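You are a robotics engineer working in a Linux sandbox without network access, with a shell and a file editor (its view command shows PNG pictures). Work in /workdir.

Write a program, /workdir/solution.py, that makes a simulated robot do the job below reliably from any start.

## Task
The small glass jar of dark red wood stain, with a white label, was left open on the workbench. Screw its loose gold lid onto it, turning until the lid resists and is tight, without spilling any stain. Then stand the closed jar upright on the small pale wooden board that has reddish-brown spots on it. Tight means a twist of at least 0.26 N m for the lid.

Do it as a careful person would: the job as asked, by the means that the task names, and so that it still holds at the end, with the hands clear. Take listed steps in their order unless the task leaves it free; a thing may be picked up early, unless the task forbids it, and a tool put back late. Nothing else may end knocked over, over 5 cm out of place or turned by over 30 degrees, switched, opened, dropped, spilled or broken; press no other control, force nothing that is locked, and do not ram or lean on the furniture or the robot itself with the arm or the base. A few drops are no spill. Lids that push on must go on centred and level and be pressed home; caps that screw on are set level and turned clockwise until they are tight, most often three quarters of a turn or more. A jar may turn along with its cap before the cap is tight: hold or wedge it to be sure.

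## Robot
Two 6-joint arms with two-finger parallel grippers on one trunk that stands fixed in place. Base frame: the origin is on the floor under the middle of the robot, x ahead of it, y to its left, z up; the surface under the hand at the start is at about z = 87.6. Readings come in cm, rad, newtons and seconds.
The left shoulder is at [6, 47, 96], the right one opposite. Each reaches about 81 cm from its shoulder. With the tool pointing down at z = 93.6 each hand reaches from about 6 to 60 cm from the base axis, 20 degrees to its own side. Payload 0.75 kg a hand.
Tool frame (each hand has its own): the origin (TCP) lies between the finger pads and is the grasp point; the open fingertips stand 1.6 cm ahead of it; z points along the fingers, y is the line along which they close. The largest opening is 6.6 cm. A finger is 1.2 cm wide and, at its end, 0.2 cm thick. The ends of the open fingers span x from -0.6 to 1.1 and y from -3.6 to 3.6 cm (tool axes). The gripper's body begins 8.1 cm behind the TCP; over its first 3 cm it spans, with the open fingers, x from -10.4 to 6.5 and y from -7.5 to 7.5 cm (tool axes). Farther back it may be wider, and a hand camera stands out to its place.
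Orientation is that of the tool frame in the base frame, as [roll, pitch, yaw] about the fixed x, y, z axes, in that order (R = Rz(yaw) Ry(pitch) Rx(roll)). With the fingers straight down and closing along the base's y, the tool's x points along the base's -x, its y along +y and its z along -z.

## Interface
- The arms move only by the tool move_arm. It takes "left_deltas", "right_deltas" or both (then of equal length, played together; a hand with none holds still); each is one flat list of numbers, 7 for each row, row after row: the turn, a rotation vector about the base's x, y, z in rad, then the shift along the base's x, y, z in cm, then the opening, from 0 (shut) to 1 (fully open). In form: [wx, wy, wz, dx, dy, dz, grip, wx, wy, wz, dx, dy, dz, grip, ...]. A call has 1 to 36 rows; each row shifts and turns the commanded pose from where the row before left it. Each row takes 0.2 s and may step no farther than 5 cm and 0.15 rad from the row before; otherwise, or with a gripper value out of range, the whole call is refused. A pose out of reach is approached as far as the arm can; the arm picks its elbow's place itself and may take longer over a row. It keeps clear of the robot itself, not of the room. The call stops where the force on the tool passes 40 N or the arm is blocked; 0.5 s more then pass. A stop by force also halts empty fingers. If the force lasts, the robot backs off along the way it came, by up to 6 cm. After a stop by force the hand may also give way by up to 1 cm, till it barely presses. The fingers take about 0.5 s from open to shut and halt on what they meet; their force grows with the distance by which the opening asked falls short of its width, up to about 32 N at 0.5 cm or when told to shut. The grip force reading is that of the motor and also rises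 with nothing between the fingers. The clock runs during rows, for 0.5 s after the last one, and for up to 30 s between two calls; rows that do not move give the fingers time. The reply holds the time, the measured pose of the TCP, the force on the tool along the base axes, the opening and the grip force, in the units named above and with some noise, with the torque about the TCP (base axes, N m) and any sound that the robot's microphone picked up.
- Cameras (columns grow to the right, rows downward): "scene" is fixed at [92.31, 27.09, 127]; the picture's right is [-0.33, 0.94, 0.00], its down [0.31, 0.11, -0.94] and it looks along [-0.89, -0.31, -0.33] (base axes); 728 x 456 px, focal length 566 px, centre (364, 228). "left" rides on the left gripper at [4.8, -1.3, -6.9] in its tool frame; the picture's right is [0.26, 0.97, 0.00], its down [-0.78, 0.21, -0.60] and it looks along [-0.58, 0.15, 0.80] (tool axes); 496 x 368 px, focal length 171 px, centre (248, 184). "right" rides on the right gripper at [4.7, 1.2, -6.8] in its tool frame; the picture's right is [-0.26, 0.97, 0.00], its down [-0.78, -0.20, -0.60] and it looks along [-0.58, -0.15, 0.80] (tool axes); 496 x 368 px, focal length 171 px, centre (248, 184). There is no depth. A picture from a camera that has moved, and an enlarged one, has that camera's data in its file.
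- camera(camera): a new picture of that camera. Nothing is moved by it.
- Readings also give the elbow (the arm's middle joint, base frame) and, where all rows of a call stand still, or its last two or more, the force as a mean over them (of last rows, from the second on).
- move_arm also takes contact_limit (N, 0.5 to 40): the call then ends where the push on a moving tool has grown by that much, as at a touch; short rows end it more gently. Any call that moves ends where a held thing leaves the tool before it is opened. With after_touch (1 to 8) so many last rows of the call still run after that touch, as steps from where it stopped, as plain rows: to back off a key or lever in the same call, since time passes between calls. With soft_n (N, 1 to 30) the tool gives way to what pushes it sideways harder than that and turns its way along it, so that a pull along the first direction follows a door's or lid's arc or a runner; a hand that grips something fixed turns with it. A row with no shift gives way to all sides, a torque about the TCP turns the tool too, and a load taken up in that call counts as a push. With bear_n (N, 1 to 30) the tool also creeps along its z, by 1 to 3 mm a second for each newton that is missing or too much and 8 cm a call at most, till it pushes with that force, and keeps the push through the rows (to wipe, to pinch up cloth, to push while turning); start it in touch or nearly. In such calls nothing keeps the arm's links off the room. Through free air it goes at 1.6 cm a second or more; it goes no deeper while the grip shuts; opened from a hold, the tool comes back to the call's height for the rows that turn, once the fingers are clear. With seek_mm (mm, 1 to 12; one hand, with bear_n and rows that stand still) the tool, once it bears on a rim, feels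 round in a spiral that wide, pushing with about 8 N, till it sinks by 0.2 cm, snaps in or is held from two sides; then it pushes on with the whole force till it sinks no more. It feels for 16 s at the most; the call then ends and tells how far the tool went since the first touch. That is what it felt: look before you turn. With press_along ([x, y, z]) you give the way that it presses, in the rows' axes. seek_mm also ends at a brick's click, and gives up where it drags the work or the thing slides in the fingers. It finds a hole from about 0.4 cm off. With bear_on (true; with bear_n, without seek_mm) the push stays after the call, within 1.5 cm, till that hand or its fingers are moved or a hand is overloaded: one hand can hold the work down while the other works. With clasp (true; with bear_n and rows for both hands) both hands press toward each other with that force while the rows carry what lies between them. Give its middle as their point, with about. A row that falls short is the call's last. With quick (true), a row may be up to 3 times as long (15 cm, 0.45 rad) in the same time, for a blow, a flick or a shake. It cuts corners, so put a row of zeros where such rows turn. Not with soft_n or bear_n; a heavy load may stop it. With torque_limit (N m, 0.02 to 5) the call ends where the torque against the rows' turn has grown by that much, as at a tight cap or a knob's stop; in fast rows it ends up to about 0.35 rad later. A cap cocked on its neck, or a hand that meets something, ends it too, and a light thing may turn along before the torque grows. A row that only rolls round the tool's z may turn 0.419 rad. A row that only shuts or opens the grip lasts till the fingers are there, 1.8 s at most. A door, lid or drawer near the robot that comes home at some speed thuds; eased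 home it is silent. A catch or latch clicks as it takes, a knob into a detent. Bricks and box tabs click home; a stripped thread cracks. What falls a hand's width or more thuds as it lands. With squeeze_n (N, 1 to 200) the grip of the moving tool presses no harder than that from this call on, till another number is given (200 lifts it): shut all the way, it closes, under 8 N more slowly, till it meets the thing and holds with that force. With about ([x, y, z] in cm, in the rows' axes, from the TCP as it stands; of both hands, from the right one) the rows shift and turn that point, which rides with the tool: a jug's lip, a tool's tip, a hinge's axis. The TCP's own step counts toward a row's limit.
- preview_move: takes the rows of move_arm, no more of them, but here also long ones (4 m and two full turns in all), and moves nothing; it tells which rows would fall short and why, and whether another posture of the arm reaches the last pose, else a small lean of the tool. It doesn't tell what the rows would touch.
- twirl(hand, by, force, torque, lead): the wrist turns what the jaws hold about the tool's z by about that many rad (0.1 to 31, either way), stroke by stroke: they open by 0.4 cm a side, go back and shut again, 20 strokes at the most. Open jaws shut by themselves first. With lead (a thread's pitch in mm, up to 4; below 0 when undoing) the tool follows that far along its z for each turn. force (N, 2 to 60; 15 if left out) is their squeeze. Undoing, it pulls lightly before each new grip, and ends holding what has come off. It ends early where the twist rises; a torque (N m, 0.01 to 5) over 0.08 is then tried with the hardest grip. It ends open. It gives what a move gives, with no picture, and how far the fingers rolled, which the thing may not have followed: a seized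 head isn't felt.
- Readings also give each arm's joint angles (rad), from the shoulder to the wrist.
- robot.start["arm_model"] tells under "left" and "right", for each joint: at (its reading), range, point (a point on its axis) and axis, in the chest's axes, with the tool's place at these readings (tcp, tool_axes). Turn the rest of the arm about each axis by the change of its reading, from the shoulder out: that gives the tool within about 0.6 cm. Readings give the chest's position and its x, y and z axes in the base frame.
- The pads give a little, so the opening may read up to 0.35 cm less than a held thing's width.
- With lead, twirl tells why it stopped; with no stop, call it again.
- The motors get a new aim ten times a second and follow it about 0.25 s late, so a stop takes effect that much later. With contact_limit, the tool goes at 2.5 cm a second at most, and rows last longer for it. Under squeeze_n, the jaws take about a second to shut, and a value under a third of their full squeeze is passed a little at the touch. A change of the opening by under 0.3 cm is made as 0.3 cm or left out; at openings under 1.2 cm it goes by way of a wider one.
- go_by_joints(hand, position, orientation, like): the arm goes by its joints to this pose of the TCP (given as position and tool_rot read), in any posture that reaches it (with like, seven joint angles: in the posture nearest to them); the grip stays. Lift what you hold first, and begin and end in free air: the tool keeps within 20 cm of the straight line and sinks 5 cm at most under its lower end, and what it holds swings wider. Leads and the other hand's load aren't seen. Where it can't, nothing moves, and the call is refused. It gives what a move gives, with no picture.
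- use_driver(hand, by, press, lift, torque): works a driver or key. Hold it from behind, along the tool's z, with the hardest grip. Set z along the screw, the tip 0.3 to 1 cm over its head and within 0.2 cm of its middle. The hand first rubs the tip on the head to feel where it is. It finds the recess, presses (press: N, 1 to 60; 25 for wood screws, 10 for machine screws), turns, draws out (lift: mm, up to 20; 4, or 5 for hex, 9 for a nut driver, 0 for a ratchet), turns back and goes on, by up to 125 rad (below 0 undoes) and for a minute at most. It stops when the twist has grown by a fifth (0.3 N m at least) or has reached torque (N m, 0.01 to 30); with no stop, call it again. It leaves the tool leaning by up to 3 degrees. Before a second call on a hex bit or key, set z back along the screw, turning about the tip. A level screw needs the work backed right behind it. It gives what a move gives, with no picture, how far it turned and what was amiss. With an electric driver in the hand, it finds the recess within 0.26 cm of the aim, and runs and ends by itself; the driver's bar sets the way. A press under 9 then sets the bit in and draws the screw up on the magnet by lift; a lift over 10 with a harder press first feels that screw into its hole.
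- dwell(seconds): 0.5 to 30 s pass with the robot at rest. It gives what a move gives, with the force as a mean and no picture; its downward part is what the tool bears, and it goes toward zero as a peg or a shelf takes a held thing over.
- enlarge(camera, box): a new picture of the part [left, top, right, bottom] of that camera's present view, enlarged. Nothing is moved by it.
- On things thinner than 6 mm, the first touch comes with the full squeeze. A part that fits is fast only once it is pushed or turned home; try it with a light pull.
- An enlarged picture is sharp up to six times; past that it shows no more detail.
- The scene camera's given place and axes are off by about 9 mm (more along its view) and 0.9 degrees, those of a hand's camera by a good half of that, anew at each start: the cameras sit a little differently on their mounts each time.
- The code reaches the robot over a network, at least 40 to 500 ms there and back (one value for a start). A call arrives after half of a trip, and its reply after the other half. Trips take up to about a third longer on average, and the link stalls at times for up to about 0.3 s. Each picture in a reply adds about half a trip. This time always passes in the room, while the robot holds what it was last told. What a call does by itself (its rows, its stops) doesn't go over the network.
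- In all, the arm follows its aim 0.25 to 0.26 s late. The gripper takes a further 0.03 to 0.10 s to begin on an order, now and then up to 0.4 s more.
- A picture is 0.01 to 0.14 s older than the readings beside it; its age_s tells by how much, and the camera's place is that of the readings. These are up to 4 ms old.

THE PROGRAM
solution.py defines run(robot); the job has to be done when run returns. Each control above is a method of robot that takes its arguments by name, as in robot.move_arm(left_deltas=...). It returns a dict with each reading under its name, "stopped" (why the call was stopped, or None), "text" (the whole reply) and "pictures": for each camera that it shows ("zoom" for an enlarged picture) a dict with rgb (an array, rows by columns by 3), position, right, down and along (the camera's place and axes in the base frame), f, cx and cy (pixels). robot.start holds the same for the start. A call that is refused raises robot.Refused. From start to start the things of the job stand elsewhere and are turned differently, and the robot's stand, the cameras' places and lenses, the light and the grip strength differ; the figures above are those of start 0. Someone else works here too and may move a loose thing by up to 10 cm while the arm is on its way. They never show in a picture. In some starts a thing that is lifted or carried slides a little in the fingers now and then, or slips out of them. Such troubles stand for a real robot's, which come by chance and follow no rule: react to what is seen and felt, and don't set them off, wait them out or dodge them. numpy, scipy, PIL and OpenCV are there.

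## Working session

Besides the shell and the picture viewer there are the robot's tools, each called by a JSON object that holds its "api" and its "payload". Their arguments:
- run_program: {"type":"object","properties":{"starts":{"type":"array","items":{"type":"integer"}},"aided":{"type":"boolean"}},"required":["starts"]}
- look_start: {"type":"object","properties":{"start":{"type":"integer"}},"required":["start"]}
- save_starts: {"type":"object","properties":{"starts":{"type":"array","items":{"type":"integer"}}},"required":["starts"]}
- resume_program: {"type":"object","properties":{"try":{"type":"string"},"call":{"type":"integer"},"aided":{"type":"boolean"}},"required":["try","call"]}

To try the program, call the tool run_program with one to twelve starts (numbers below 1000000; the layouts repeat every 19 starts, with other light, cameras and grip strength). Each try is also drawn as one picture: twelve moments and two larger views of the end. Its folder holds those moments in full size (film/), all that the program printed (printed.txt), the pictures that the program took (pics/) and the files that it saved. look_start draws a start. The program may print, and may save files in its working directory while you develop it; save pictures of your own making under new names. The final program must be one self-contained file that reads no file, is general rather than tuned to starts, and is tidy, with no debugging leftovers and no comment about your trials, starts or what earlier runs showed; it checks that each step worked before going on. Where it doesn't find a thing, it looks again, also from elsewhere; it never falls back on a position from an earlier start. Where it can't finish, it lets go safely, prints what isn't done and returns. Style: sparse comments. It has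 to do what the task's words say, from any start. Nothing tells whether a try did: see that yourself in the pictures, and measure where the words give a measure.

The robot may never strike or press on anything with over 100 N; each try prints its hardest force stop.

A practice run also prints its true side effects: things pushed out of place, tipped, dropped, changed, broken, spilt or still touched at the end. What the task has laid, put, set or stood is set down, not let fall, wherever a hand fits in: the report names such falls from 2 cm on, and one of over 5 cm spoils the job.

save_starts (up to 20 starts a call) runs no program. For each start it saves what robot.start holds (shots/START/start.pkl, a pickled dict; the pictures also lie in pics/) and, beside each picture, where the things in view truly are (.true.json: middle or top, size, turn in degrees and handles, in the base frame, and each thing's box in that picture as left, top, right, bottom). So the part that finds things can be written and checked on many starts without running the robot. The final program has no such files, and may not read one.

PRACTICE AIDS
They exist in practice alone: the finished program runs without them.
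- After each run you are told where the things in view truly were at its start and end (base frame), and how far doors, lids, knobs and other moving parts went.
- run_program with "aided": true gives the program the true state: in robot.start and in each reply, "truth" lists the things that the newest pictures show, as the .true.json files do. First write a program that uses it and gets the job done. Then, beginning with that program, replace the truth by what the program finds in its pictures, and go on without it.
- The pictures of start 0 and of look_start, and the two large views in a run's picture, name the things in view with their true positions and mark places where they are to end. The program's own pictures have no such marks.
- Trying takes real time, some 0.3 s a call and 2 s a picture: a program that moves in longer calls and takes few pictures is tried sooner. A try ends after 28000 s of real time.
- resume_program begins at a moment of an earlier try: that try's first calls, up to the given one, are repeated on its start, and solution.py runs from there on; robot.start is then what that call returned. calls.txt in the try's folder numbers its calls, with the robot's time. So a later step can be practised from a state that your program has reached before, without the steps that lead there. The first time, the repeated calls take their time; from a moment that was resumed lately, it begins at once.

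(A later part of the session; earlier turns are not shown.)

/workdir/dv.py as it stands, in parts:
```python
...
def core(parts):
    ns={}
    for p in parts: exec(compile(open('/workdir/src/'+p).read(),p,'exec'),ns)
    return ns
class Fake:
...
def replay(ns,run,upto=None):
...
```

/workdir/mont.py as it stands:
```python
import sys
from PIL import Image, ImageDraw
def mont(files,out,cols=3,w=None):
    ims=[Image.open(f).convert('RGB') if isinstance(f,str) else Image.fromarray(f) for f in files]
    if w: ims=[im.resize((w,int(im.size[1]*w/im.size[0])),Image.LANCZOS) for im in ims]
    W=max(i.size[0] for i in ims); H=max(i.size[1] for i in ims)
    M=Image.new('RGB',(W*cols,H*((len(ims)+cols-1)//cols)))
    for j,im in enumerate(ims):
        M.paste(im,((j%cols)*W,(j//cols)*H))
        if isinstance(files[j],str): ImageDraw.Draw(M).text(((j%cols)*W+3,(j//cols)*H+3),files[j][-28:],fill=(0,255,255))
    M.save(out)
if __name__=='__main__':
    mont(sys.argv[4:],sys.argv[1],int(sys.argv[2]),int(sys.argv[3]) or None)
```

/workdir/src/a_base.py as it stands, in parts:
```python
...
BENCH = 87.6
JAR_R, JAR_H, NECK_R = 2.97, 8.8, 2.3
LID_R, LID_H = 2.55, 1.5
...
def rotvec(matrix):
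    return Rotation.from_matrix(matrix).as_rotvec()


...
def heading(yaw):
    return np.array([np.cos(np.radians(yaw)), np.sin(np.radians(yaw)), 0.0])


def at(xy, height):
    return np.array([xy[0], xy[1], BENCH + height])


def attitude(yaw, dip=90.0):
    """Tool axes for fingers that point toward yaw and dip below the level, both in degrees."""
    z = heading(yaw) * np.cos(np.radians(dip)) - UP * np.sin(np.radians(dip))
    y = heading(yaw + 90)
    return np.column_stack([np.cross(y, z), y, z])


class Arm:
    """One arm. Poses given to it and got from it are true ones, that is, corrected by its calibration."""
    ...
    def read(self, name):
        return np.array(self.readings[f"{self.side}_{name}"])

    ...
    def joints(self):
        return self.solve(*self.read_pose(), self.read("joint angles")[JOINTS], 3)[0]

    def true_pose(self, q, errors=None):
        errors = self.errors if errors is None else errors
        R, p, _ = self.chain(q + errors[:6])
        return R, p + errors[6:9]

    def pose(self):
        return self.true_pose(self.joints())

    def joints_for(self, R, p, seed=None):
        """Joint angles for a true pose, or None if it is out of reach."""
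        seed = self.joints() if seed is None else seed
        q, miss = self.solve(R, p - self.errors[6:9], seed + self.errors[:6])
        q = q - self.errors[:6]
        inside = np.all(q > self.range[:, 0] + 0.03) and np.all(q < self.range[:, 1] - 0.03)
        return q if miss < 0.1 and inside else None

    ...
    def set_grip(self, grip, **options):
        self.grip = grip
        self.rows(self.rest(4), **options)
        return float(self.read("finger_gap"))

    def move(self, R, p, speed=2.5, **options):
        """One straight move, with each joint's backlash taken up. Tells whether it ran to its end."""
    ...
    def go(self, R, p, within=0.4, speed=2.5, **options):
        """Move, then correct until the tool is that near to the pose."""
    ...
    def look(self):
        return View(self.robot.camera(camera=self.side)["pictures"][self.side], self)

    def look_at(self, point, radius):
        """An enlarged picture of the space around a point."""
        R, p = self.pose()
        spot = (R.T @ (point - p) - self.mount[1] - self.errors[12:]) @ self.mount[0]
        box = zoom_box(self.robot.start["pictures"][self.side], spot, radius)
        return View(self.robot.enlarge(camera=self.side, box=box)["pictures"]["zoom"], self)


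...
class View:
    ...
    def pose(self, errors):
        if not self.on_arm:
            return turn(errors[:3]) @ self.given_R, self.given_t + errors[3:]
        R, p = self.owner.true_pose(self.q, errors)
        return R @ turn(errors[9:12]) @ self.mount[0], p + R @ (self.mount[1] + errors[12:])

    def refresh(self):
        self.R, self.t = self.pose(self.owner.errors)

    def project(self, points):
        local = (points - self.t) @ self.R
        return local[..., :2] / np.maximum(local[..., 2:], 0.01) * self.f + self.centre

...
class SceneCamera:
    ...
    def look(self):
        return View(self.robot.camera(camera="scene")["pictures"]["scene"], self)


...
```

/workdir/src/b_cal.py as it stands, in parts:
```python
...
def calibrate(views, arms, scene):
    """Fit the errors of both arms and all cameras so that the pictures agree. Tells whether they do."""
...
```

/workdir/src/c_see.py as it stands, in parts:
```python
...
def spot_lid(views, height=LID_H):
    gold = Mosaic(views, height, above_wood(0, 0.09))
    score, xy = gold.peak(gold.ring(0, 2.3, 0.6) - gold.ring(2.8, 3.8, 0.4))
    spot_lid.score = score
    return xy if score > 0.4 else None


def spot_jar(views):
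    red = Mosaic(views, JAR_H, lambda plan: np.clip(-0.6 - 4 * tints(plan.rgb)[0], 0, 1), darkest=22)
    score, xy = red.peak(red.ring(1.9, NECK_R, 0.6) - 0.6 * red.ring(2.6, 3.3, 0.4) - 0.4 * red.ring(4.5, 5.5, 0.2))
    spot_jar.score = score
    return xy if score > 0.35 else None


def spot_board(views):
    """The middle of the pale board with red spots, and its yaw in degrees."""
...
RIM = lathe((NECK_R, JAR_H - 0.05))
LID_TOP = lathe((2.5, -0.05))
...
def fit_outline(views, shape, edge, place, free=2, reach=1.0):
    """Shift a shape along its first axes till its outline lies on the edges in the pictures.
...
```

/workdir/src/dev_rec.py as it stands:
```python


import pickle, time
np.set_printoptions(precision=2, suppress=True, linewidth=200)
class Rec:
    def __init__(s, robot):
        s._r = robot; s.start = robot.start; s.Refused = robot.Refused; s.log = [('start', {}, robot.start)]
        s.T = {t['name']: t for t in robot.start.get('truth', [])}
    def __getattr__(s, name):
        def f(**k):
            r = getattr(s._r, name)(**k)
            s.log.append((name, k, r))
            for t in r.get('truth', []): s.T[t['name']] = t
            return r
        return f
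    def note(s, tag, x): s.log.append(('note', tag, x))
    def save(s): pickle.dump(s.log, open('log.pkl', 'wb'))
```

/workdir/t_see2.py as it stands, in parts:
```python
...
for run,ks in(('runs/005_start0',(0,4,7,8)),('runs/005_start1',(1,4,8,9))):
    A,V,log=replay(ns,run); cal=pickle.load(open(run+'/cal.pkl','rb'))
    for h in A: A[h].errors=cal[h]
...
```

View /tmp/m.png

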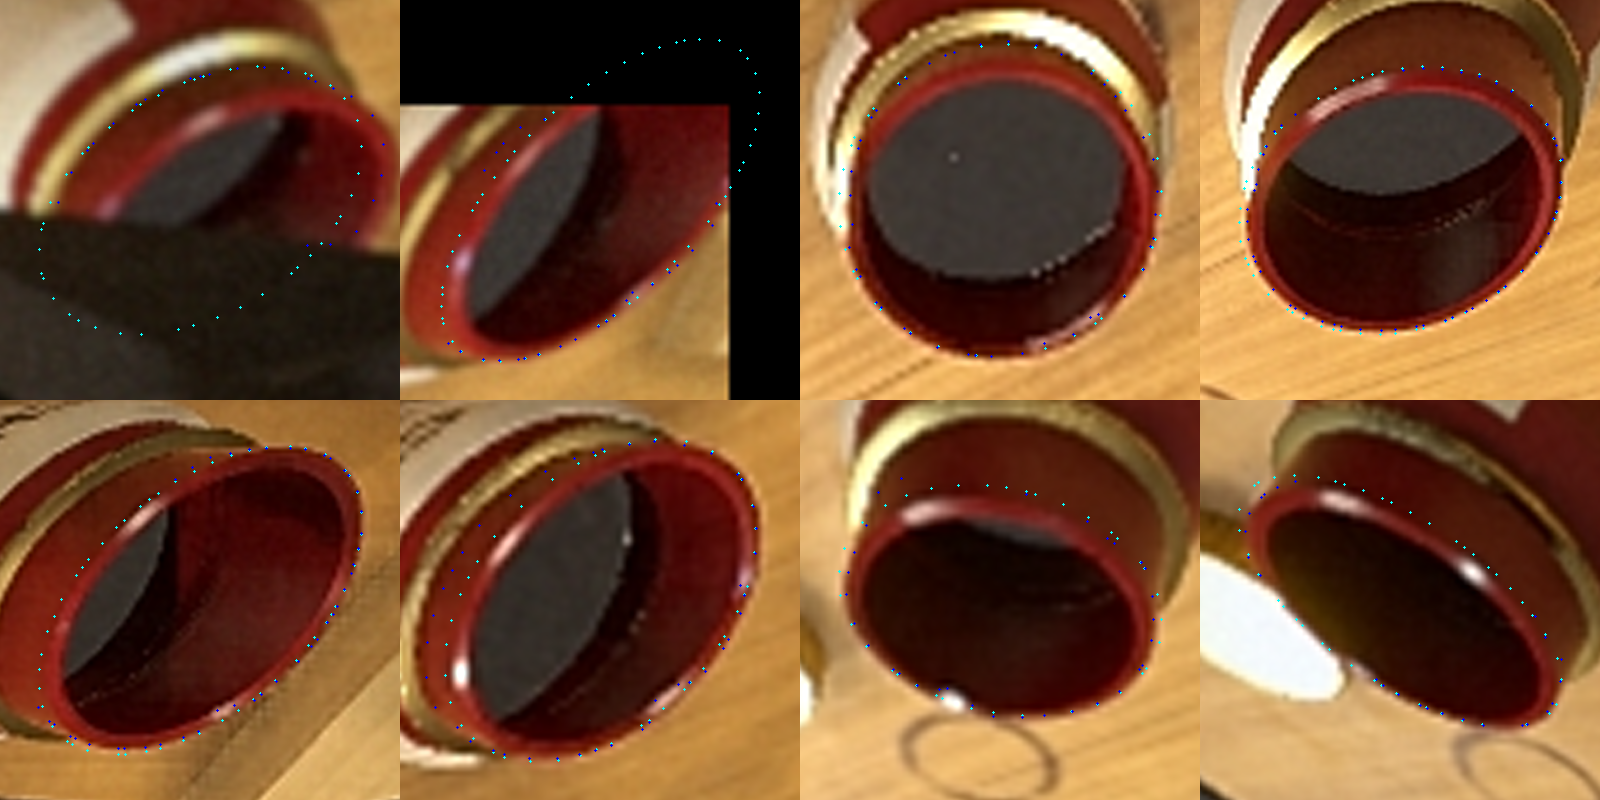

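```bash
cd /workdir; export OMP_NUM_THREADS=1; cat > t_reach.py <<'E'
from dv import *
import json
ns=core(['a_base.py']); globals().update(ns)
offs=[-60,-40,-20,0,15,25,35,50,70]
print(offs)
for s in range(19):
    st=pickle.load(open(f'shots/{s}/start.pkl','rb')); L=Arm(Fake(st),dict(st),'left')
    if s==0: print(L.range.T, L.points, L.tool[1])
    T={}
    for f in glob.glob(f'shots/{s}/pics/*.true.json'):
        for t in json.load(open(f))['things']: T[t['name']]=t
    line='%2d'%s
    for n,h in(('stain jar',5.6),('maple blank',7.6)):
        xy=np.array(T[n]['centre'][:2]); d=xy-L.shoulder[:2]; az=np.degrees(np.arctan2(d[1],d[0])); line+=' | (%4.1f %5.1f)'%tuple(xy)
        for o in offs:
            seed=np.array([L.zero[0]+0,0,1.8,np.sign(o)*1.,-.5,-np.sign(o)*1.]); best=None
            for sg in (1,-1,0):
                q=L.joints_for(attitude(az+o,14),at(xy,h),np.array([1.,0,1.8,sg,-.5,-sg]))
                if q is not None and q[4]<0: best=q;break
            line+='   --' if best is None else ' %4.1f'%best[4]
            if s in(0,) and o in(-40,25) and best is not None: print(n,o,best)
    print(line, T['lid']['centre'][:2] if 'lid' in T else '', T['maple blank']['yaw'])
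E
python3 t_reach.py
```

```text
[-60, -40, -20, 0, 15, 25, 35, 50, 70]
[[-3.05 -1.82  0.03 -3.05 -1.83 -3.05]
 [ 3.05  1.22  3.11  3.05  2.2   3.05]] [[  6.01  47.    91.2 ]
 [  6.01  47.    96.  ]
 [ 11.58  40.47 125.36]
 [ 24.05  25.84 130.88]
 [ 30.29  18.52 133.64]
 [ 30.21  18.62 123.16]] [ 30.15  18.71 113.66]
stain jar -40 [ 0.62  0.44  1.98 -1.32 -1.03  0.72]
stain jar 25 [ 1.19  0.36  2.14  0.93 -0.87 -0.52]
maple blank -40 [ 0.28  0.18  2.34 -1.37 -1.13  0.63]
maple blank 25 [ 1.07  0.08  2.5   0.98 -0.96 -0.48]
 0 | (35.5   5.7) -1.3 -1.0 -0.8 -0.7 -0.8 -0.9 -1.0 -1.2 -1.5 | (36.3  20.0) -1.4 -1.1 -0.9 -0.8 -0.9 -1.0 -1.1 -1.2 -1.5 [39.0, -10.0] 74.0
 1 | (35.7   0.3) -1.3 -1.0 -0.7 -0.6 -0.7 -0.8 -0.9 -1.1 -1.5 | (35.5  17.0) -1.4 -1.1 -0.9 -0.8 -0.8 -0.9 -1.1 -1.2 -1.5 [39.0, -15.0] 74.0
 2 | (42.0   3.4) -1.3 -1.0 -0.7 -0.6 -0.7 -0.8 -0.9 -1.1 -1.5 | (27.4   6.0) -1.3 -1.1 -0.8 -0.7 -0.8 -0.9 -1.0 -1.2 -1.5 [34.0, -15.0] -89.0
 3 | (33.8  -3.8) -1.3 -1.0 -0.7 -0.6 -0.7 -0.8 -0.9 -1.1 -1.5 | (34.9  23.5) -1.4 -1.2 -0.9 -0.8 -0.9 -1.0 -1.1 -1.3 -1.5 [34.0, -15.0] 152.0
 4 | (41.7  -1.0) -1.3 -0.9 -0.7 -0.6 -0.6 -0.7 -0.9 -1.1 -1.5 | (28.9  10.9) -1.4 -1.1 -0.9 -0.8 -0.8 -0.9 -1.0 -1.2 -1.5 [34.0, -15.0] 168.0
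 5 | (44.1  -4.0) -1.3 -0.9 -0.6 -0.5 -0.6 -0.7 -0.8 -1.1   -- | (36.9  29.7) -1.4 -1.2 -1.0 -0.8 -0.9 -1.0 -1.1 -1.3 -1.5 [34.0, -10.0] 13.0
 6 | (34.1  -5.2) -1.3 -1.0 -0.7 -0.6 -0.6 -0.7 -0.9 -1.1 -1.5 | (45.4  25.4) -1.3 -1.1 -0.9 -0.7 -0.8 -0.9 -1.0 -1.2 -1.5 [34.0, -15.0] 28.0
 7 | (39.9  -1.1) -1.3 -1.0 -0.7 -0.6 -0.6 -0.7 -0.9 -1.1 -1.5 | (42.3  22.2) -1.3 -1.1 -0.9 -0.8 -0.8 -0.9 -1.0 -1.2 -1.5 [34.0, -20.0] -125.0
 8 | (41.6  -1.4) -1.3 -0.9 -0.7 -0.5 -0.6 -0.7 -0.9 -1.1 -1.5 | (43.1  19.4) -1.3 -1.1 -0.8 -0.7 -0.8 -0.9 -1.0 -1.2 -1.5 [34.0, -15.0] 110.0
 9 | (47.3   1.0) -1.3 -0.9 -0.6 -0.5 -0.6 -0.7 -0.9 -1.1 -1.5 | (38.3  14.2) -1.3 -1.1 -0.8 -0.7 -0.8 -0.9 -1.0 -1.2 -1.5 [44.0, -15.0] -80.0
10 | (40.2  -5.4) -1.3 -0.9 -0.6 -0.5 -0.6 -0.7 -0.8 -1.1 -1.5 | (40.9  12.1) -1.3 -1.0 -0.8 -0.7 -0.7 -0.8 -1.0 -1.2 -1.5 [34.0, -15.0] 160.0
11 | (25.4 -10.8) -1.3 -0.9 -0.7 -0.5 -0.6 -0.7 -0.9 -1.1 -1.5 | (43.2   6.3) -1.3 -1.0 -0.7 -0.6 -0.7 -0.8 -0.9 -1.1 -1.5 [34.0, -15.0] 111.0
12 | (26.5   1.4) -1.3 -1.0 -0.8 -0.7 -0.8 -0.9 -1.0 -1.2 -1.5 | (37.3  26.4) -1.4 -1.2 -0.9 -0.8 -0.9 -1.0 -1.1 -1.3 -1.5 [34.0, -15.0] -10.0
13 | (46.3   2.3) -1.3 -0.9 -0.7 -0.5 -0.6 -0.7 -0.9 -1.1 -1.5 | (44.7  31.5) -1.4 -1.1 -0.9 -0.8 -0.9 -0.9 -1.1 -1.2 -1.5 [39.0, -10.0] -32.0
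14 | (48.9  -3.7) -1.3 -0.9 -0.6 -0.4 -0.5 -0.6 -0.8 -1.1   -- | (35.8  19.1) -1.4 -1.1 -0.9 -0.8 -0.9 -1.0 -1.1 -1.2 -1.5 [39.0, -20.0] -174.0
15 | (33.1  -2.4) -1.3 -1.0 -0.7 -0.6 -0.7 -0.8 -0.9 -1.1 -1.5 | (48.5  22.0) -1.3 -1.0 -0.8 -0.7 -0.8 -0.8 -1.0 -1.2 -1.5 [39.0, -20.0] -92.0
16 | (40.1  -2.4) -1.3 -0.9 -0.7 -0.5 -0.6 -0.7 -0.9 -1.1 -1.5 | (42.7  22.5) -1.3 -1.1 -0.9 -0.8 -0.8 -0.9 -1.0 -1.2 -1.5 [34.0, -15.0] 122.0
17 | (34.8  -6.7) -1.3 -0.9 -0.7 -0.5 -0.6 -0.7 -0.9 -1.1 -1.5 | (32.2  10.7) -1.3 -1.1 -0.9 -0.8 -0.8 -0.9 -1.0 -1.2 -1.5 [39.0, -15.0] 49.0
18 | (43.2   9.0) -1.3 -1.0 -0.8 -0.7 -0.7 -0.8 -0.9 -1.1 -1.5 | (35.5  20.5) -1.4 -1.1 -0.9 -0.8 -0.9 -1.0 -1.1 -1.3 -1.5 [34.0, -10.0] 93.0
```

```bash
cd /workdir; export OMP_NUM_THREADS=1; sed -i 's/JAR_R, JAR_H, NECK_R = 2.97, 8.8, 2.3/JAR_R, JAR_H, NECK_R = 2.97, 8.8, 2.22/' src/a_base.py
cat > src/e_m1.py <<'E'
def run(robot):
    robot = Rec(robot)
    rd = dict(robot.start)
    L, R = Arm(robot, rd, 'left'), Arm(robot, rd, 'right'); S = SceneCamera(robot)
    def rep(tag, a, Rr, p):
        R0, p0 = a.pose(); print(len(robot.log)-1, tag, 't %.0f' % rd['time'], 'err', p0 - p, np.degrees(rotvec(R0 @ Rr.T)), 'q', a.joints(), 'F', a.read('force'), 'gap', a.read('finger_gap'), rd['stopped'])
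    def tr(n): t = robot.T[n]; return np.r_[t['centre'], t['tilt']]
    def side(xy, height, offset=30, dip=14, back=0):
        d = xy[:2] - L.shoulder[:2]; yaw = np.degrees(np.arctan2(d[1], d[0])) + offset
        A = attitude(yaw, dip)
        return A, at(xy, height) - A @ [0.3, 0, 0.8] - back * heading(yaw)
    try:
        V = []
        L.move(attitude(0), np.array([32, 24, 110.]))
        for x, y, z, yaw in [(30, -4, 104, 0), (38, -14, 104, 15), (36, -10, 103, -50), (30, -12, 105, 50), (32, -14, 111, -10)]:
            R.move(attitude(yaw), np.array([x, y, z], float)); V.append(R.look())
        R.move(attitude(0), np.array([28, -24, 112.]))
        for x, y, z, yaw, dip in [(32, 24, 110, 0, 90), (41, 17, 104, 20, 90), (34, 6, 106, -50, 90), (33, 7, 106, -25, 60), (32, 10, 104, -15, 38)]:
            L.move(attitude(yaw, dip), np.array([x, y, z], float)); V.append(L.look())
        V.append(S.look())
        print(calibrate(V, [L, R], S))
        pickle.dump({'left': L.errors, 'right': R.errors, 'scene': S.errors}, open('cal.pkl', 'wb'))
        jar, lid, board = spot_jar(V[:10]), spot_lid(V[:10]), spot_board(V[:10]); print(jar, lid, board, tr('stain jar'), tr('lid'))
        P = side(jar, 16, dip=50, back=2); L.move(*P); rep('look', L, *P)
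        v = L.look_at(at(jar, 8), 5); jar, q = fit_outline([v], RIM, rim_edge, at(jar, 0)); print('jar', jar, q, tr('stain jar'))
        for h, back in ((14, 7), (12, 4), (7.8, 4), (7.8, 0), (5.2, 0)):
            P = side(jar, h, back=back); L.go(*P, within=0.15 if back == 0 else 0.5); rep('approach', L, *P)
            L.look_at(at(jar, 6), 6); print(tr('stain jar'))
        L.set_grip(0, squeeze_n=40); rep('shut', L, *P); L.look(); S.look(); print(tr('stain jar'))
        P = side(jar, 6.2); L.go(*P, within=0.2); rep('lift', L, *P); L.look(); print(tr('stain jar'))
        spot = np.array([31., -5.])
        P = side(spot, 6.2); L.go(*P, within=0.3, speed=1.2); rep('carry', L, *P); L.look(); print(tr('stain jar'))
        P = side(spot, 5.1); L.go(*P, within=0.15, speed=0.5); rep('down', L, *P); L.look(); print(tr('stain jar'))
        L.set_grip(1); L.go(*side(spot, 5.2), within=0.15); L.look(); print(tr('stain jar')); L.set_grip(0); rep('regrip', L, *P); L.look(); print(tr('stain jar'))
        A = attitude(0)
        R.move(A, at(lid, 14)); R.go(A, at(lid, 7))
        v = R.look_at(at(lid, 1.5), 4); lid, q = fit_outline([v], LID_TOP, lid_edge, at(lid, LID_H)); print('lid', lid, q, tr('lid'))
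        R.go(A, at(lid, 3.8), within=0.1); rep('over', R, A, at(lid, 3.8))
        v = R.look_at(at(lid, 1.5), 4); lid, q = fit_outline([v], LID_TOP, lid_edge, at(lid, LID_H)); print('lid', lid, q, tr('lid'))
        R.go(A, at(lid, 1.9), within=0.08, speed=1); rep('at', R, A, at(lid, 1.9)); R.look_at(at(lid, 1.5), 4)
        R.set_grip(0, squeeze_n=20); rep('shut', R, A, at(lid, 1.9)); R.look_at(at(lid, 1.5), 4); print(tr('lid'))
        R.go(A, at(lid, 13)); rep('up', R, A, at(lid, 13)); R.look_at(at(lid, 12.6), 4); print(tr('lid'))
        R.go(A, at(spot + [4, -3], 13)); R.look_at(at(spot, 8.8), 4)
        R.go(A, at(spot + [4, 0], 13)); R.look_at(at(spot, 8.8), 4)
        R.go(A, at(spot + [2, 0], 12)); R.look_at(at(spot, 8.8), 4); L.look(); S.look()
        print(tr('lid'), tr('stain jar'))
    finally:
        robot.save()
E
cat > build.sh <<'E'
cd /workdir/src; cat a_base.py b_cal.py c_see.py "$@" > ../solution.py
E
sh build.sh dev_rec.py e_m1.py
```

```text
(no output)
```

{"api": "run_program", "payload": {"starts": [0], "aided": true}}

```text
start 0: the program ran to its end; ended at 102 s after 80 calls; force stops 0; side effects: stain is still touched; stain/cap is still touched; picture: runs/007_start0/film.png
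truly, at the start (base frame, cm): stain jar middle [35.5, 5.7, 92.0], turned 47.0 degrees; maple blank middle [36.3, 20.0, 88.6], turned 74.0 degrees; lid middle [39.0, -10.0, 88.3], turned -90.0 degrees; felt rubbing block middle [57.0, -16.0, 89.1], turned -10.0 degrees; guitar neck middle [63.0, 24.3, 89.1], turned 90.0 degrees
truly, at the end (base frame, cm): stain jar middle [31.4, -4.9, 92.2], turned 40.0 degrees; maple blank middle [36.3, 20.0, 88.6], turned 74.0 degrees; lid middle [33.3, -5.0, 98.2], turned -90.0 degrees; felt rubbing block middle [57.0, -16.0, 89.1], turned -10.0 degrees; guitar neck middle [63.0, 24.3, 89.1], turned 90.0 degrees; spliced lead middle [72.0, -13.9, 87.8], turned -10.0 degrees; truss rod wrench middle [66.3, -34.6, 88.5], turned 177.0 degrees
truly, parts that move: capo jaw turns from 10 (shut) to -8 (open) degrees: -0 at the start, -0 to -0 on the way, -0 at the end; sixth tuning key turns from 0 (shut) to 360 (open) degrees: -0 at the start, -0 to -0 on the way, -0 at the end; fifth tuning key turns from 0 (shut) to 360 (open) degrees: -0 at the start, -0 to -0 on the way, -0 at the end; fourth tuning key turns from 0 (shut) to 360 (open) degrees: -0 at the start, -0 to -0 on the way, -0 at the end
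[ 39.  -10.   88.3   0. ]
24 look t 56 err [-0.24 -0.25 -0.31] [-0.3   0.31 -0.26] q [ 1.16  0.1   1.66 -0.58  0.9   0.94] F [-6.6 12.9 -4.8] gap 6.59 None
jar [35.38  5.72 87.6 ] 0.9489795918367347 [35.5  5.7 92.   0. ]
26 approach t 58 err [0.   0.15 0.03] [ 0.58  0.25 -0.27] q [ 1.42  0.04  2.21 -1.73  0.95  2.14] F [ 1.2 -3.4  4.8] gap 6.59 None
[35.5  5.7 92.   0. ]
28 approach t 60 err [-0.02  0.17 -0.02] [-0.28 -0.18 -0.19] q [ 1.34  0.13  2.17 -1.84  0.92  2.25] F [-5.  11.8  1.6] gap 6.59 None
[35.5  5.7 92.   0. ]
30 approach t 61 err [0.16 0.05 0.07] [-0.44 -0.07 -0.  ] q [ 1.34  0.24  2.2  -1.93  0.96  2.41] F [-0.4 -2.7  5.3] gap 6.59 None
[35.5  5.7 92.   0. ]
33 approach t 63 err [ 0.12  0.05 -0.03] [ 0.23  0.25 -0.09] q [ 1.25  0.3   2.1  -1.98  0.88  2.38] F [-2.9 11.3  1.2] gap 6.59 None
[35.5  5.7 92.   0. ]
36 approach t 65 err [-0.02 -0.02  0.08] [-0.11 -0.45  0.07] q [ 1.26  0.37  2.11 -2.04  0.93  2.47] F [ 0.5 -0.2  5.4] gap 6.59 None
[35.5  5.7 92.   0. ]
38 shut t 67 err [-0.01 -0.02  0.08] [-0.16 -0.4   0.14] q [ 1.26  0.37  2.11 -2.04  0.93  2.48] F [-0.1  4.   2.3] gap 5.81 None
[35.5  5.6 92.   0. ]
42 lift t 70 err [-0.06 -0.08 -0.14] [0.37 0.02 0.08] q [ 1.26  0.35  2.1  -2.01  0.91  2.43] F [  3.7 -10.3 -10.4] gap 5.81 None
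[35.5  5.6 92.8  0. ]
44 carry t 72 err [-0.1  -0.08 -0.22] [-0.26 -0.03 -0.37] q [ 1.37  0.51  1.81 -1.98  0.82  2.32] F [-2.7 14.6  1.8] gap 5.77 None
[31.1 -5.2 92.7  1. ]
46 down t 74 err [-0.   -0.03  0.2 ] [ 0.   -0.15  0.17] q [ 1.37  0.53  1.81 -1.98  0.83  2.32] F [-2.7 10.3  3.7] gap 5.77 None
[31.2 -5.1 92.   1. ]
[31.3 -5.1 92.   0. ]
51 regrip t 78 err [0.07 0.03 0.12] [0.32 0.1  0.11] q [ 1.37  0.52  1.81 -1.98  0.82  2.32] F [ 2.7 -7.4 -1. ] gap 5.77 None
[31.3 -5.  92.   0. ]
lid [ 38.71 -10.08  89.1 ] 0.8083333333333333 [ 39.  -10.   88.3   0. ]
59 over t 86 err [-0.03  0.03  0.15] [ 0.19 -0.12  0.28] q [0.81 0.51 1.32 0.09 1.28 0.78] F [-11.3 -13.2  -0.6] gap 6.59 None
lid [ 38.69 -10.1   89.1 ] 0.6416666666666667 [ 39.  -10.   88.3   0. ]
67 at t 94 err [-0.04  0.02  0.06] [0.08 0.2  0.02] q [0.81 0.53 1.35 0.1  1.23 0.78] F [-4.1 -4.5 -6. ] gap 6.59 None
69 shut t 96 err [-0.04  0.05  0.16] [-0.03  0.02  0.13] q [0.82 0.53 1.35 0.09 1.24 0.78] F [-2.1 -4.7  0.8] gap 5.0 None
[ 39.  -10.   88.5   0. ]
71 up t 98 err [ 0.11  0.2  -0.52] [-0.43  0.25 -0.17] q [0.82 0.49 1.07 0.09 1.57 0.79] F [ 0.6  1.  -8.2] gap 5.0 None
[39.2 -9.8 98.9  0. ]
[33.3 -5.  98.2  1. ] [31.4 -4.9 92.2  0. ]
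```

```bash
cd /workdir; cat runs/007_start0/printed.txt | head -3; ls runs/007_start0/pics/*.png | xargs -n1 basename | tr '\n' ' '; python3 mont.py /tmp/m.png 4 440 $(ls runs/007_start0/pics/*.png | tail -n +15 | grep -v -e 043_ -e 045_ -e 047_ -e 050_)
```

```text
True
[35.2  5.8] [ 38.6 -10. ] (array([36.4, 20. ]), 164) [35.5  5.7 92.   0. ] [ 39.  -10.   88.3   0. ]
24 look t 56 err [-0.24 -0.25 -0.31] [-0.3   0.31 -0.26] q [ 1.16  0.1   1.66 -0.58  0.9   0.94] F [-6.6 12.9 -4.8] gap 6.59 None
000_left.png 000_right.png 000_scene.png 003_right.png 006_right.png 008_right.png 011_right.png 013_right.png 017_left.png 019_left.png 021_left.png 024_left.png 026_left.png 027_scene.png 030_zoom.png 032_zoom.png 034_zoom.png 036_zoom.png 040_zoom.png 043_zoom.png 045_left.png 046_scene.png 049_left.png 052_left.png 054_left.png 057_left.png 060_left.png 066_zoom.png 069_zoom.png 078_zoom.png 081_zoom.png 083_zoom.png 085_zoom.png 087_zoom.png 090_zoom.png 091_left.png 092_scene.png 
```

View /tmp/m.png

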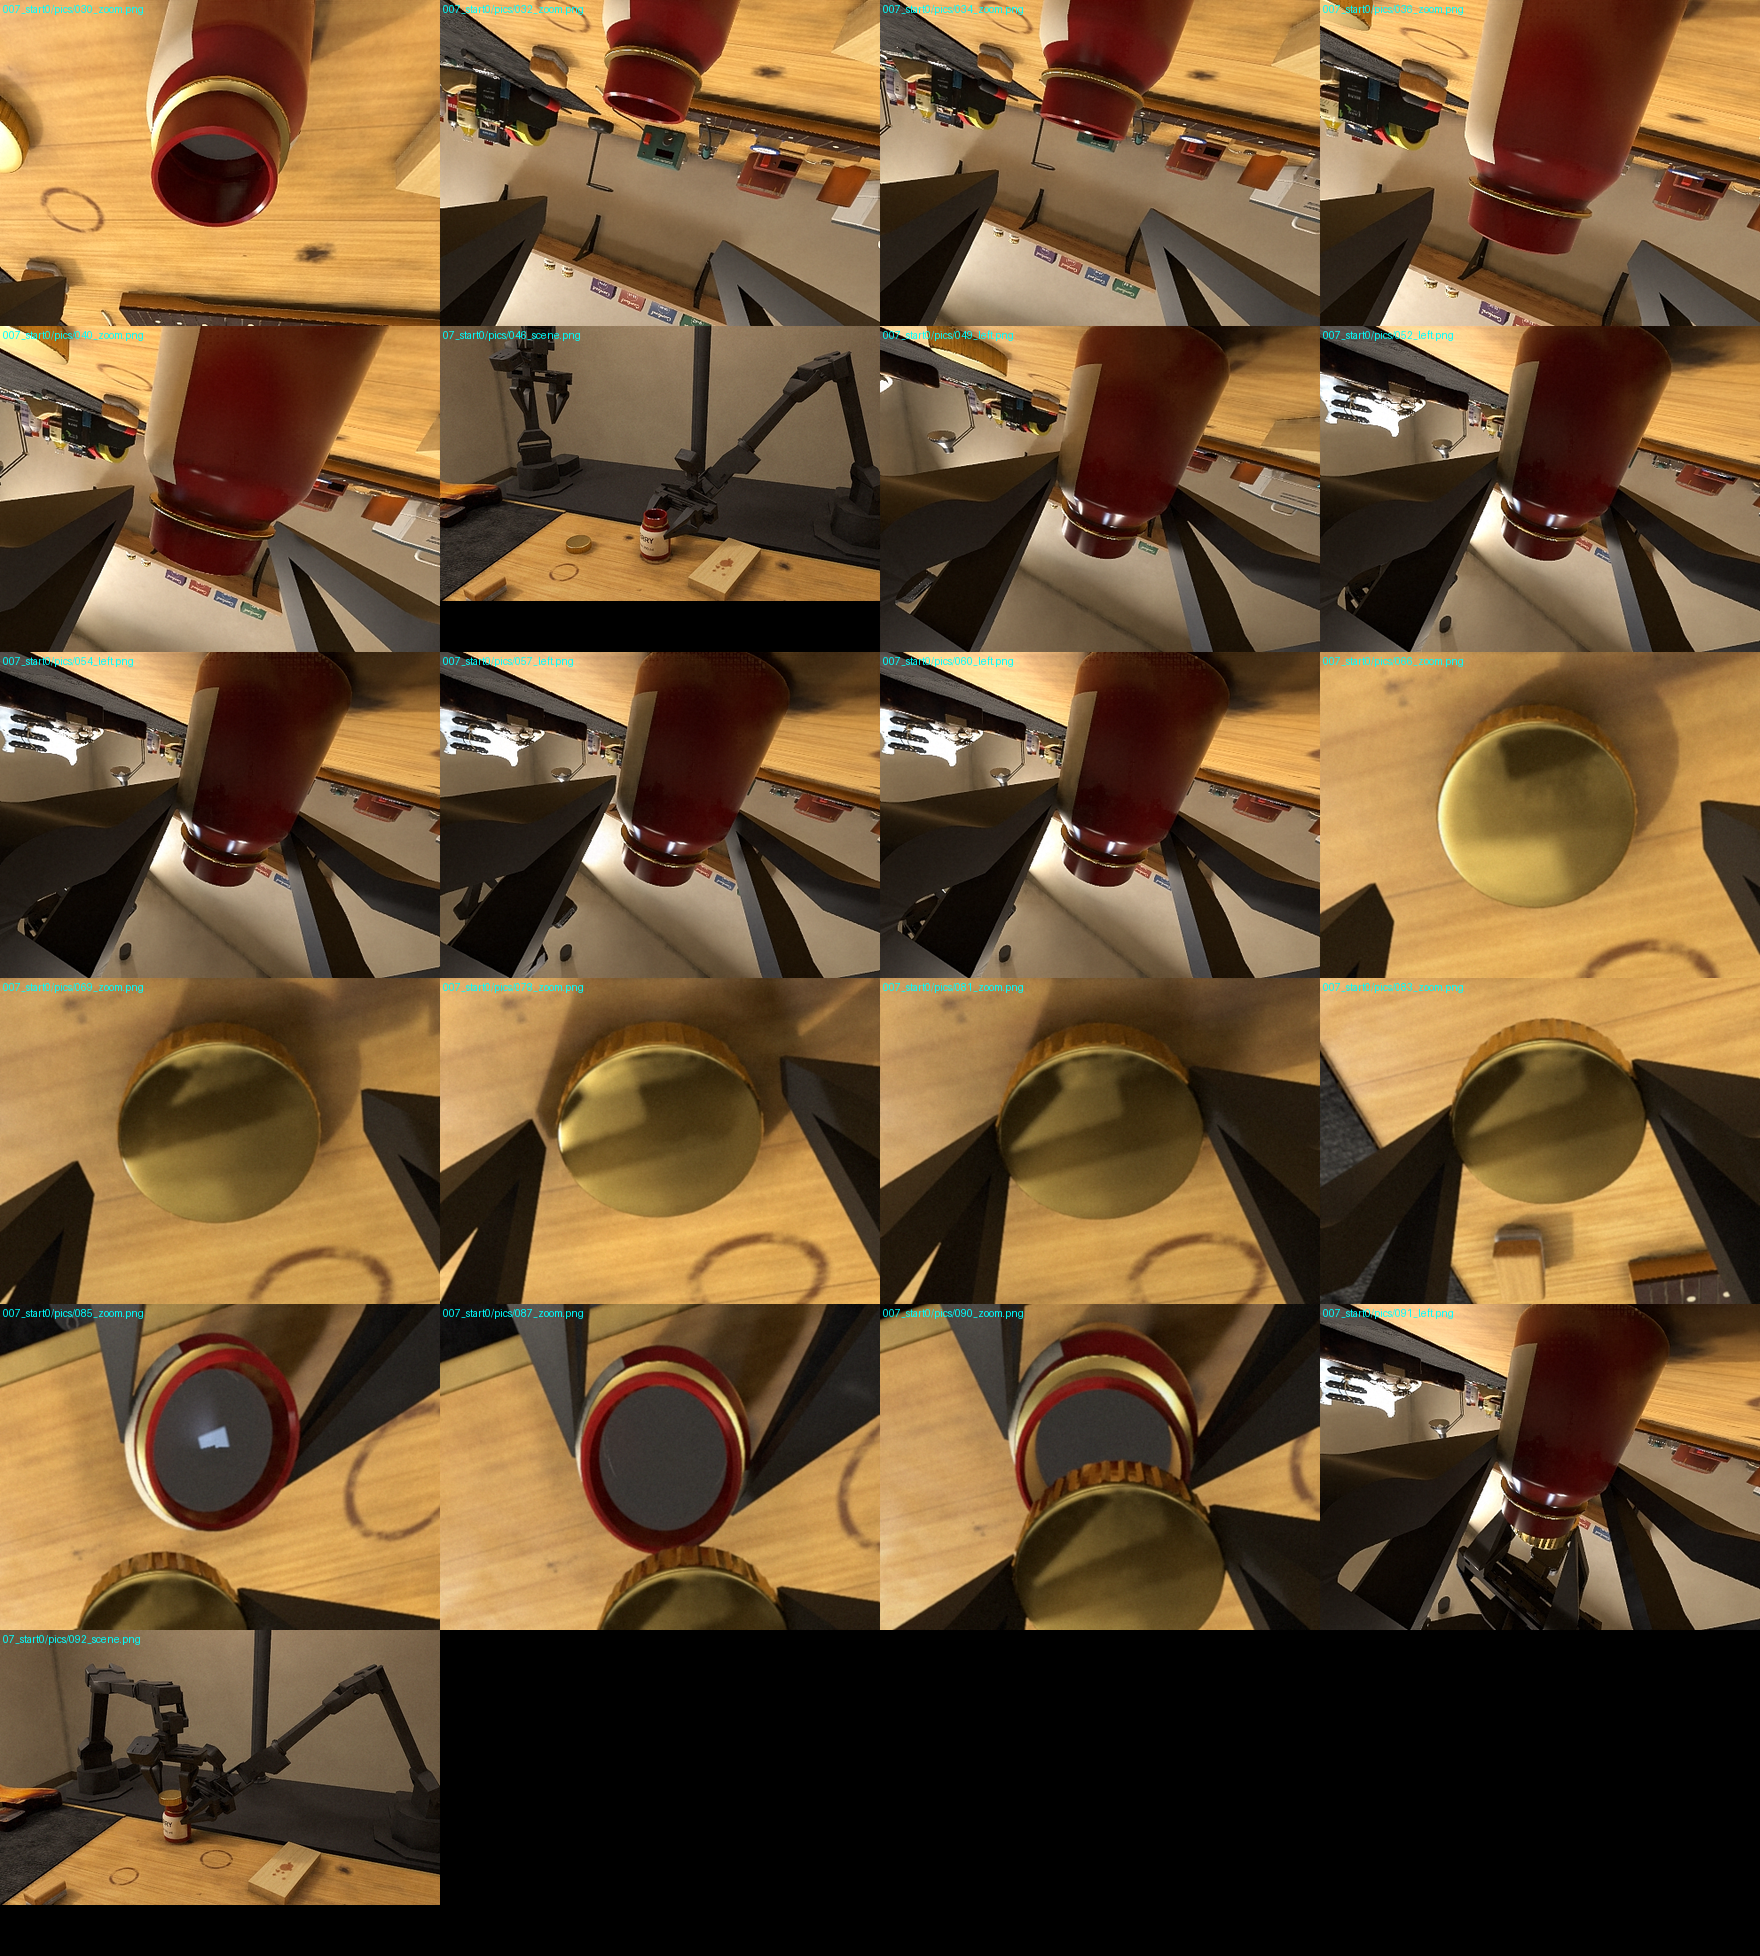

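```bash
cd /workdir; export OMP_NUM_THREADS=1; tail -22 runs/007_start0/calls.txt | cut -c1-110; cat > t_log.py <<'E'
from dv import *
log=pickle.load(open(sys.argv[1]+'/log.pkl','rb')); a=int(sys.argv[2]); b=int(sys.argv[3]); h=sys.argv[4]
for i,(n,k,r) in enumerate(log[a:b],a):
    if n=='note': print(i,k,r); continue
    if 'time' in r and h+'_position' in r: print(i,n,[x[0] for x in k if 'deltas' in x],r['time'],np.array(r[h+'_position']),np.array(r[h+'_joint angles'])[[0,1,3,4,5,6]].round(3).tolist(),r[h+'_force'],r[h+'_finger_gap'],r[h+'_finger_force'],r.get('stopped'))
E
python3 t_log.py runs/007_start0 44 80 left
```

```text
59 86.3 s move_arm
60 86.3 s enlarge
61 87.8 s move_arm
62 88.8 s move_arm
63 89.8 s move_arm
64 90.9 s move_arm
65 91.9 s move_arm
66 92.9 s move_arm
67 93.8 s move_arm
68 93.9 s enlarge
69 95.9 s move_arm
70 96.0 s enlarge
71 97.8 s move_arm
72 97.8 s enlarge
73 99.0 s move_arm
74 99.1 s enlarge
75 100.3 s move_arm
76 100.4 s enlarge
77 101.4 s move_arm
78 101.4 s enlarge
79 101.5 s camera
80 101.6 s camera
44 move_arm ['l'] 72.4 [30.19 -4.88 93.72] [1.37, 0.51, 1.813, -1.977, 0.819, 2.314] [-2.7, 14.6, 1.8] 5.77 30.8 None
46 move_arm ['l'] 73.9 [30.29 -4.83 93.04] [1.37, 0.525, 1.812, -1.983, 0.829, 2.325] [-2.7, 10.3, 3.7] 5.77 30.6 None
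48 move_arm ['l'] 75.4 [30.27 -4.91 93.11] [1.37, 0.527, 1.812, -1.99, 0.831, 2.335] [-2.5, 5.9, 4.2] 6.59 0.0 None
49 move_arm ['l'] 76.3 [30.32 -4.85 92.96] [1.368, 0.527, 1.812, -1.983, 0.824, 2.321] [2.3, -13.9, -8.6] 6.59 0.0 None
51 move_arm ['l'] 78.0 [30.36 -4.76 92.96] [1.368, 0.525, 1.812, -1.977, 0.824, 2.318] [2.7, -7.4, -1.0] 5.77 31.9 None
53 move_arm ['r'] 80.6 [30.38 -4.71 92.96] [1.368, 0.524, 1.812, -1.974, 0.824, 2.318] [1.5, -6.4, -1.0] 5.77 32.1 None
54 move_arm ['r'] 82.0 [30.42 -4.7  92.97] [1.368, 0.524, 1.813, -1.974, 0.826, 2.318] [-0.2, -6.0, -0.7] 5.77 31.7 None
55 move_arm ['r'] 83.0 [30.42 -4.69 92.98] [1.368, 0.524, 1.813, -1.974, 0.826, 2.318] [1.3, -5.2, -1.3] 5.77 31.8 None
56 move_arm ['r'] 84.0 [30.43 -4.69 92.99] [1.368, 0.524, 1.813, -1.974, 0.826, 2.318] [1.4, -4.4, 0.4] 5.77 31.6 None
58 move_arm ['r'] 85.3 [30.43 -4.68 93.  ] [1.368, 0.524, 1.813, -1.974, 0.826, 2.318] [1.6, -4.8, -0.6] 5.77 32.2 None
59 move_arm ['r'] 86.3 [30.43 -4.68 93.01] [1.368, 0.522, 1.813, -1.974, 0.826, 2.318] [0.5, -4.7, -1.1] 5.77 32.0 None
61 move_arm ['r'] 87.8 [30.44 -4.67 93.02] [1.368, 0.522, 1.813, -1.974, 0.826, 2.318] [1.7, -5.7, -0.2] 5.77 31.9 None
62 move_arm ['r'] 88.8 [30.4  -4.66 93.01] [1.368, 0.522, 1.813, -1.974, 0.826, 2.318] [1.9, -5.2, 0.2] 5.77 31.9 None
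63 move_arm ['r'] 89.8 [30.39 -4.66 93.02] [1.368, 0.522, 1.813, -1.974, 0.826, 2.318] [2.5, -3.1, 0.6] 5.77 31.9 None
64 move_arm ['r'] 90.9 [30.39 -4.65 93.03] [1.368, 0.522, 1.813, -1.974, 0.826, 2.318] [2.5, -4.1, 0.3] 5.77 32.2 None
65 move_arm ['r'] 91.9 [30.39 -4.65 93.03] [1.368, 0.522, 1.815, -1.974, 0.826, 2.318] [1.9, -4.2, -0.6] 5.77 32.3 None
66 move_arm ['r'] 92.9 [30.39 -4.64 93.04] [1.368, 0.522, 1.815, -1.972, 0.826, 2.318] [1.9, -4.2, 0.6] 5.77 32.4 None
67 move_arm ['r'] 93.8 [30.39 -4.64 93.05] [1.368, 0.52, 1.815, -1.972, 0.826, 2.318] [1.8, -3.9, 0.2] 5.77 32.3 None
69 move_arm ['r'] 95.9 [30.39 -4.63 93.06] [1.368, 0.52, 1.815, -1.972, 0.827, 2.316] [1.3, -4.1, -0.5] 5.77 32.1 None
71 move_arm ['r'] 97.8 [30.41 -4.62 93.1 ] [1.368, 0.52, 1.815, -1.972, 0.827, 2.316] [0.3, -2.3, 0.0] 5.77 32.5 None
73 move_arm ['r'] 99.0 [30.41 -4.62 93.11] [1.368, 0.52, 1.815, -1.972, 0.827, 2.316] [1.5, -3.3, 0.1] 5.77 31.8 None
75 move_arm ['r'] 100.3 [30.41 -4.61 93.12] [1.368, 0.52, 1.815, -1.972, 0.827, 2.316] [1.5, -2.6, -0.2] 5.77 32.5 None
77 move_arm ['r'] 101.4 [30.41 -4.61 93.13] [1.368, 0.52, 1.815, -1.972, 0.827, 2.316] [1.0, -2.8, -0.5] 5.77 31.9 None
```

```bash
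cd /workdir; export OMP_NUM_THREADS=1; cat >> dv.py <<'E'
def load(run,parts=('a_base.py','b_cal.py','c_see.py'),calrun=None):
    ns=core(parts); A,V,log=replay(ns,run); cal=pickle.load(open((calrun or run)+'/cal.pkl','rb'))
    for h in A: A[h].errors=cal[h]
    for v in V: v.refresh()
    return ns,A,V,log
def unroll(ns,v,c,r0=1.5,r1=3.1):
    a=np.radians(np.arange(0,360,.5)); r=np.arange(r0,r1,.01)
    P=c+np.stack([r[:,None]*np.cos(a),r[:,None]*np.sin(a),0*r[:,None]*a],-1)
    im=np.clip(ns['sample'](v.rgb,v.project(P))*1.4,0,255).astype(np.uint8); im[::20,::8]=(0,255,255); return im
E
cat > t_see3.py <<'E'
from dv import *
from mont import mont
ns,A,V,log=load('runs/007_start0'); globals().update(ns)
ims=[]
for v in V:
    if v.i in(25,74,76,78):
        j=np.array(v.T['stain jar']['centre'])
        p,q=fit_outline([v],RIM,rim_edge,at(j,0)); p3,q3=fit_outline([v],RIM,rim_edge,p,3,.4); print(v.i,'jar',j,p,q,p3,q3); ims.append(unroll(ns,v,p+[0,0,8.75]))
    if v.i in(57,60,68,70,72):
        j=np.array(v.T['lid']['centre'])+[0,0,.8]
        p,q=fit_outline([v],LID_TOP,lid_edge,j); p3,q3=fit_outline([v],LID_TOP,lid_edge,p,3,.4); R,t=A['right'].true_pose(v.q); print(v.i,'lid',j,p,q,p3,q3,'tool',R.T@(p3-t)); 
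        if v.i!=60: ims.append(unroll(ns,v,p-[0,0,.05]))
mont(ims,'/tmp/m.png',2)
E
python3 t_see3.py
```

```text
25 jar [35.5  5.7 92. ] [35.37  5.72 87.6 ] 0.9484536082474226 [35.26  5.75 87.74] 0.9595959595959596
57 lid [ 39.  -10.   89.1] [ 38.71 -10.08  89.1 ] 0.8 [ 38.73 -10.08  89.06] 0.7916666666666666 tool [-0.14 -0.04  4.86]
60 lid [ 39.  -10.   89.1] [ 38.69 -10.1   89.1 ] 0.65 [ 38.71 -10.11  89.05] 0.6416666666666667 tool [-0.02 -0.07  2.5 ]
68 lid [ 39.  -10.   89.1] [ 38.73 -10.1   89.1 ] 0.5916666666666667 [ 38.73 -10.1   89.1 ] 0.5882352941176471 tool [-0.08 -0.02  0.47]
70 lid [ 39.  -10.   89.3] [ 38.68 -10.04  89.3 ] 0.475 [ 38.73 -10.06  89.19] 0.5 tool [-0.07 -0.01  0.47]
72 lid [39.2 -9.8 99.7] [38.85 -9.93 99.7 ] 0.575 [38.87 -9.94 99.63] 0.5833333333333334 tool [-0.07 -0.03  0.45]
74 jar [31.4 -4.9 92.2] [31.08 -4.91 87.6 ] 0.6410256410256411 [31.09 -4.93 87.92] 0.9915254237288136
76 jar [31.4 -4.9 92.2] [31.07 -4.95 87.6 ] 0.95 [31.09 -4.94 87.84] 0.9166666666666666
78 jar [31.4 -4.9 92.2] [31.1  -4.92 87.6 ] 0.6050420168067226 [31.08 -4.91 87.89] 0.5966386554621849
```

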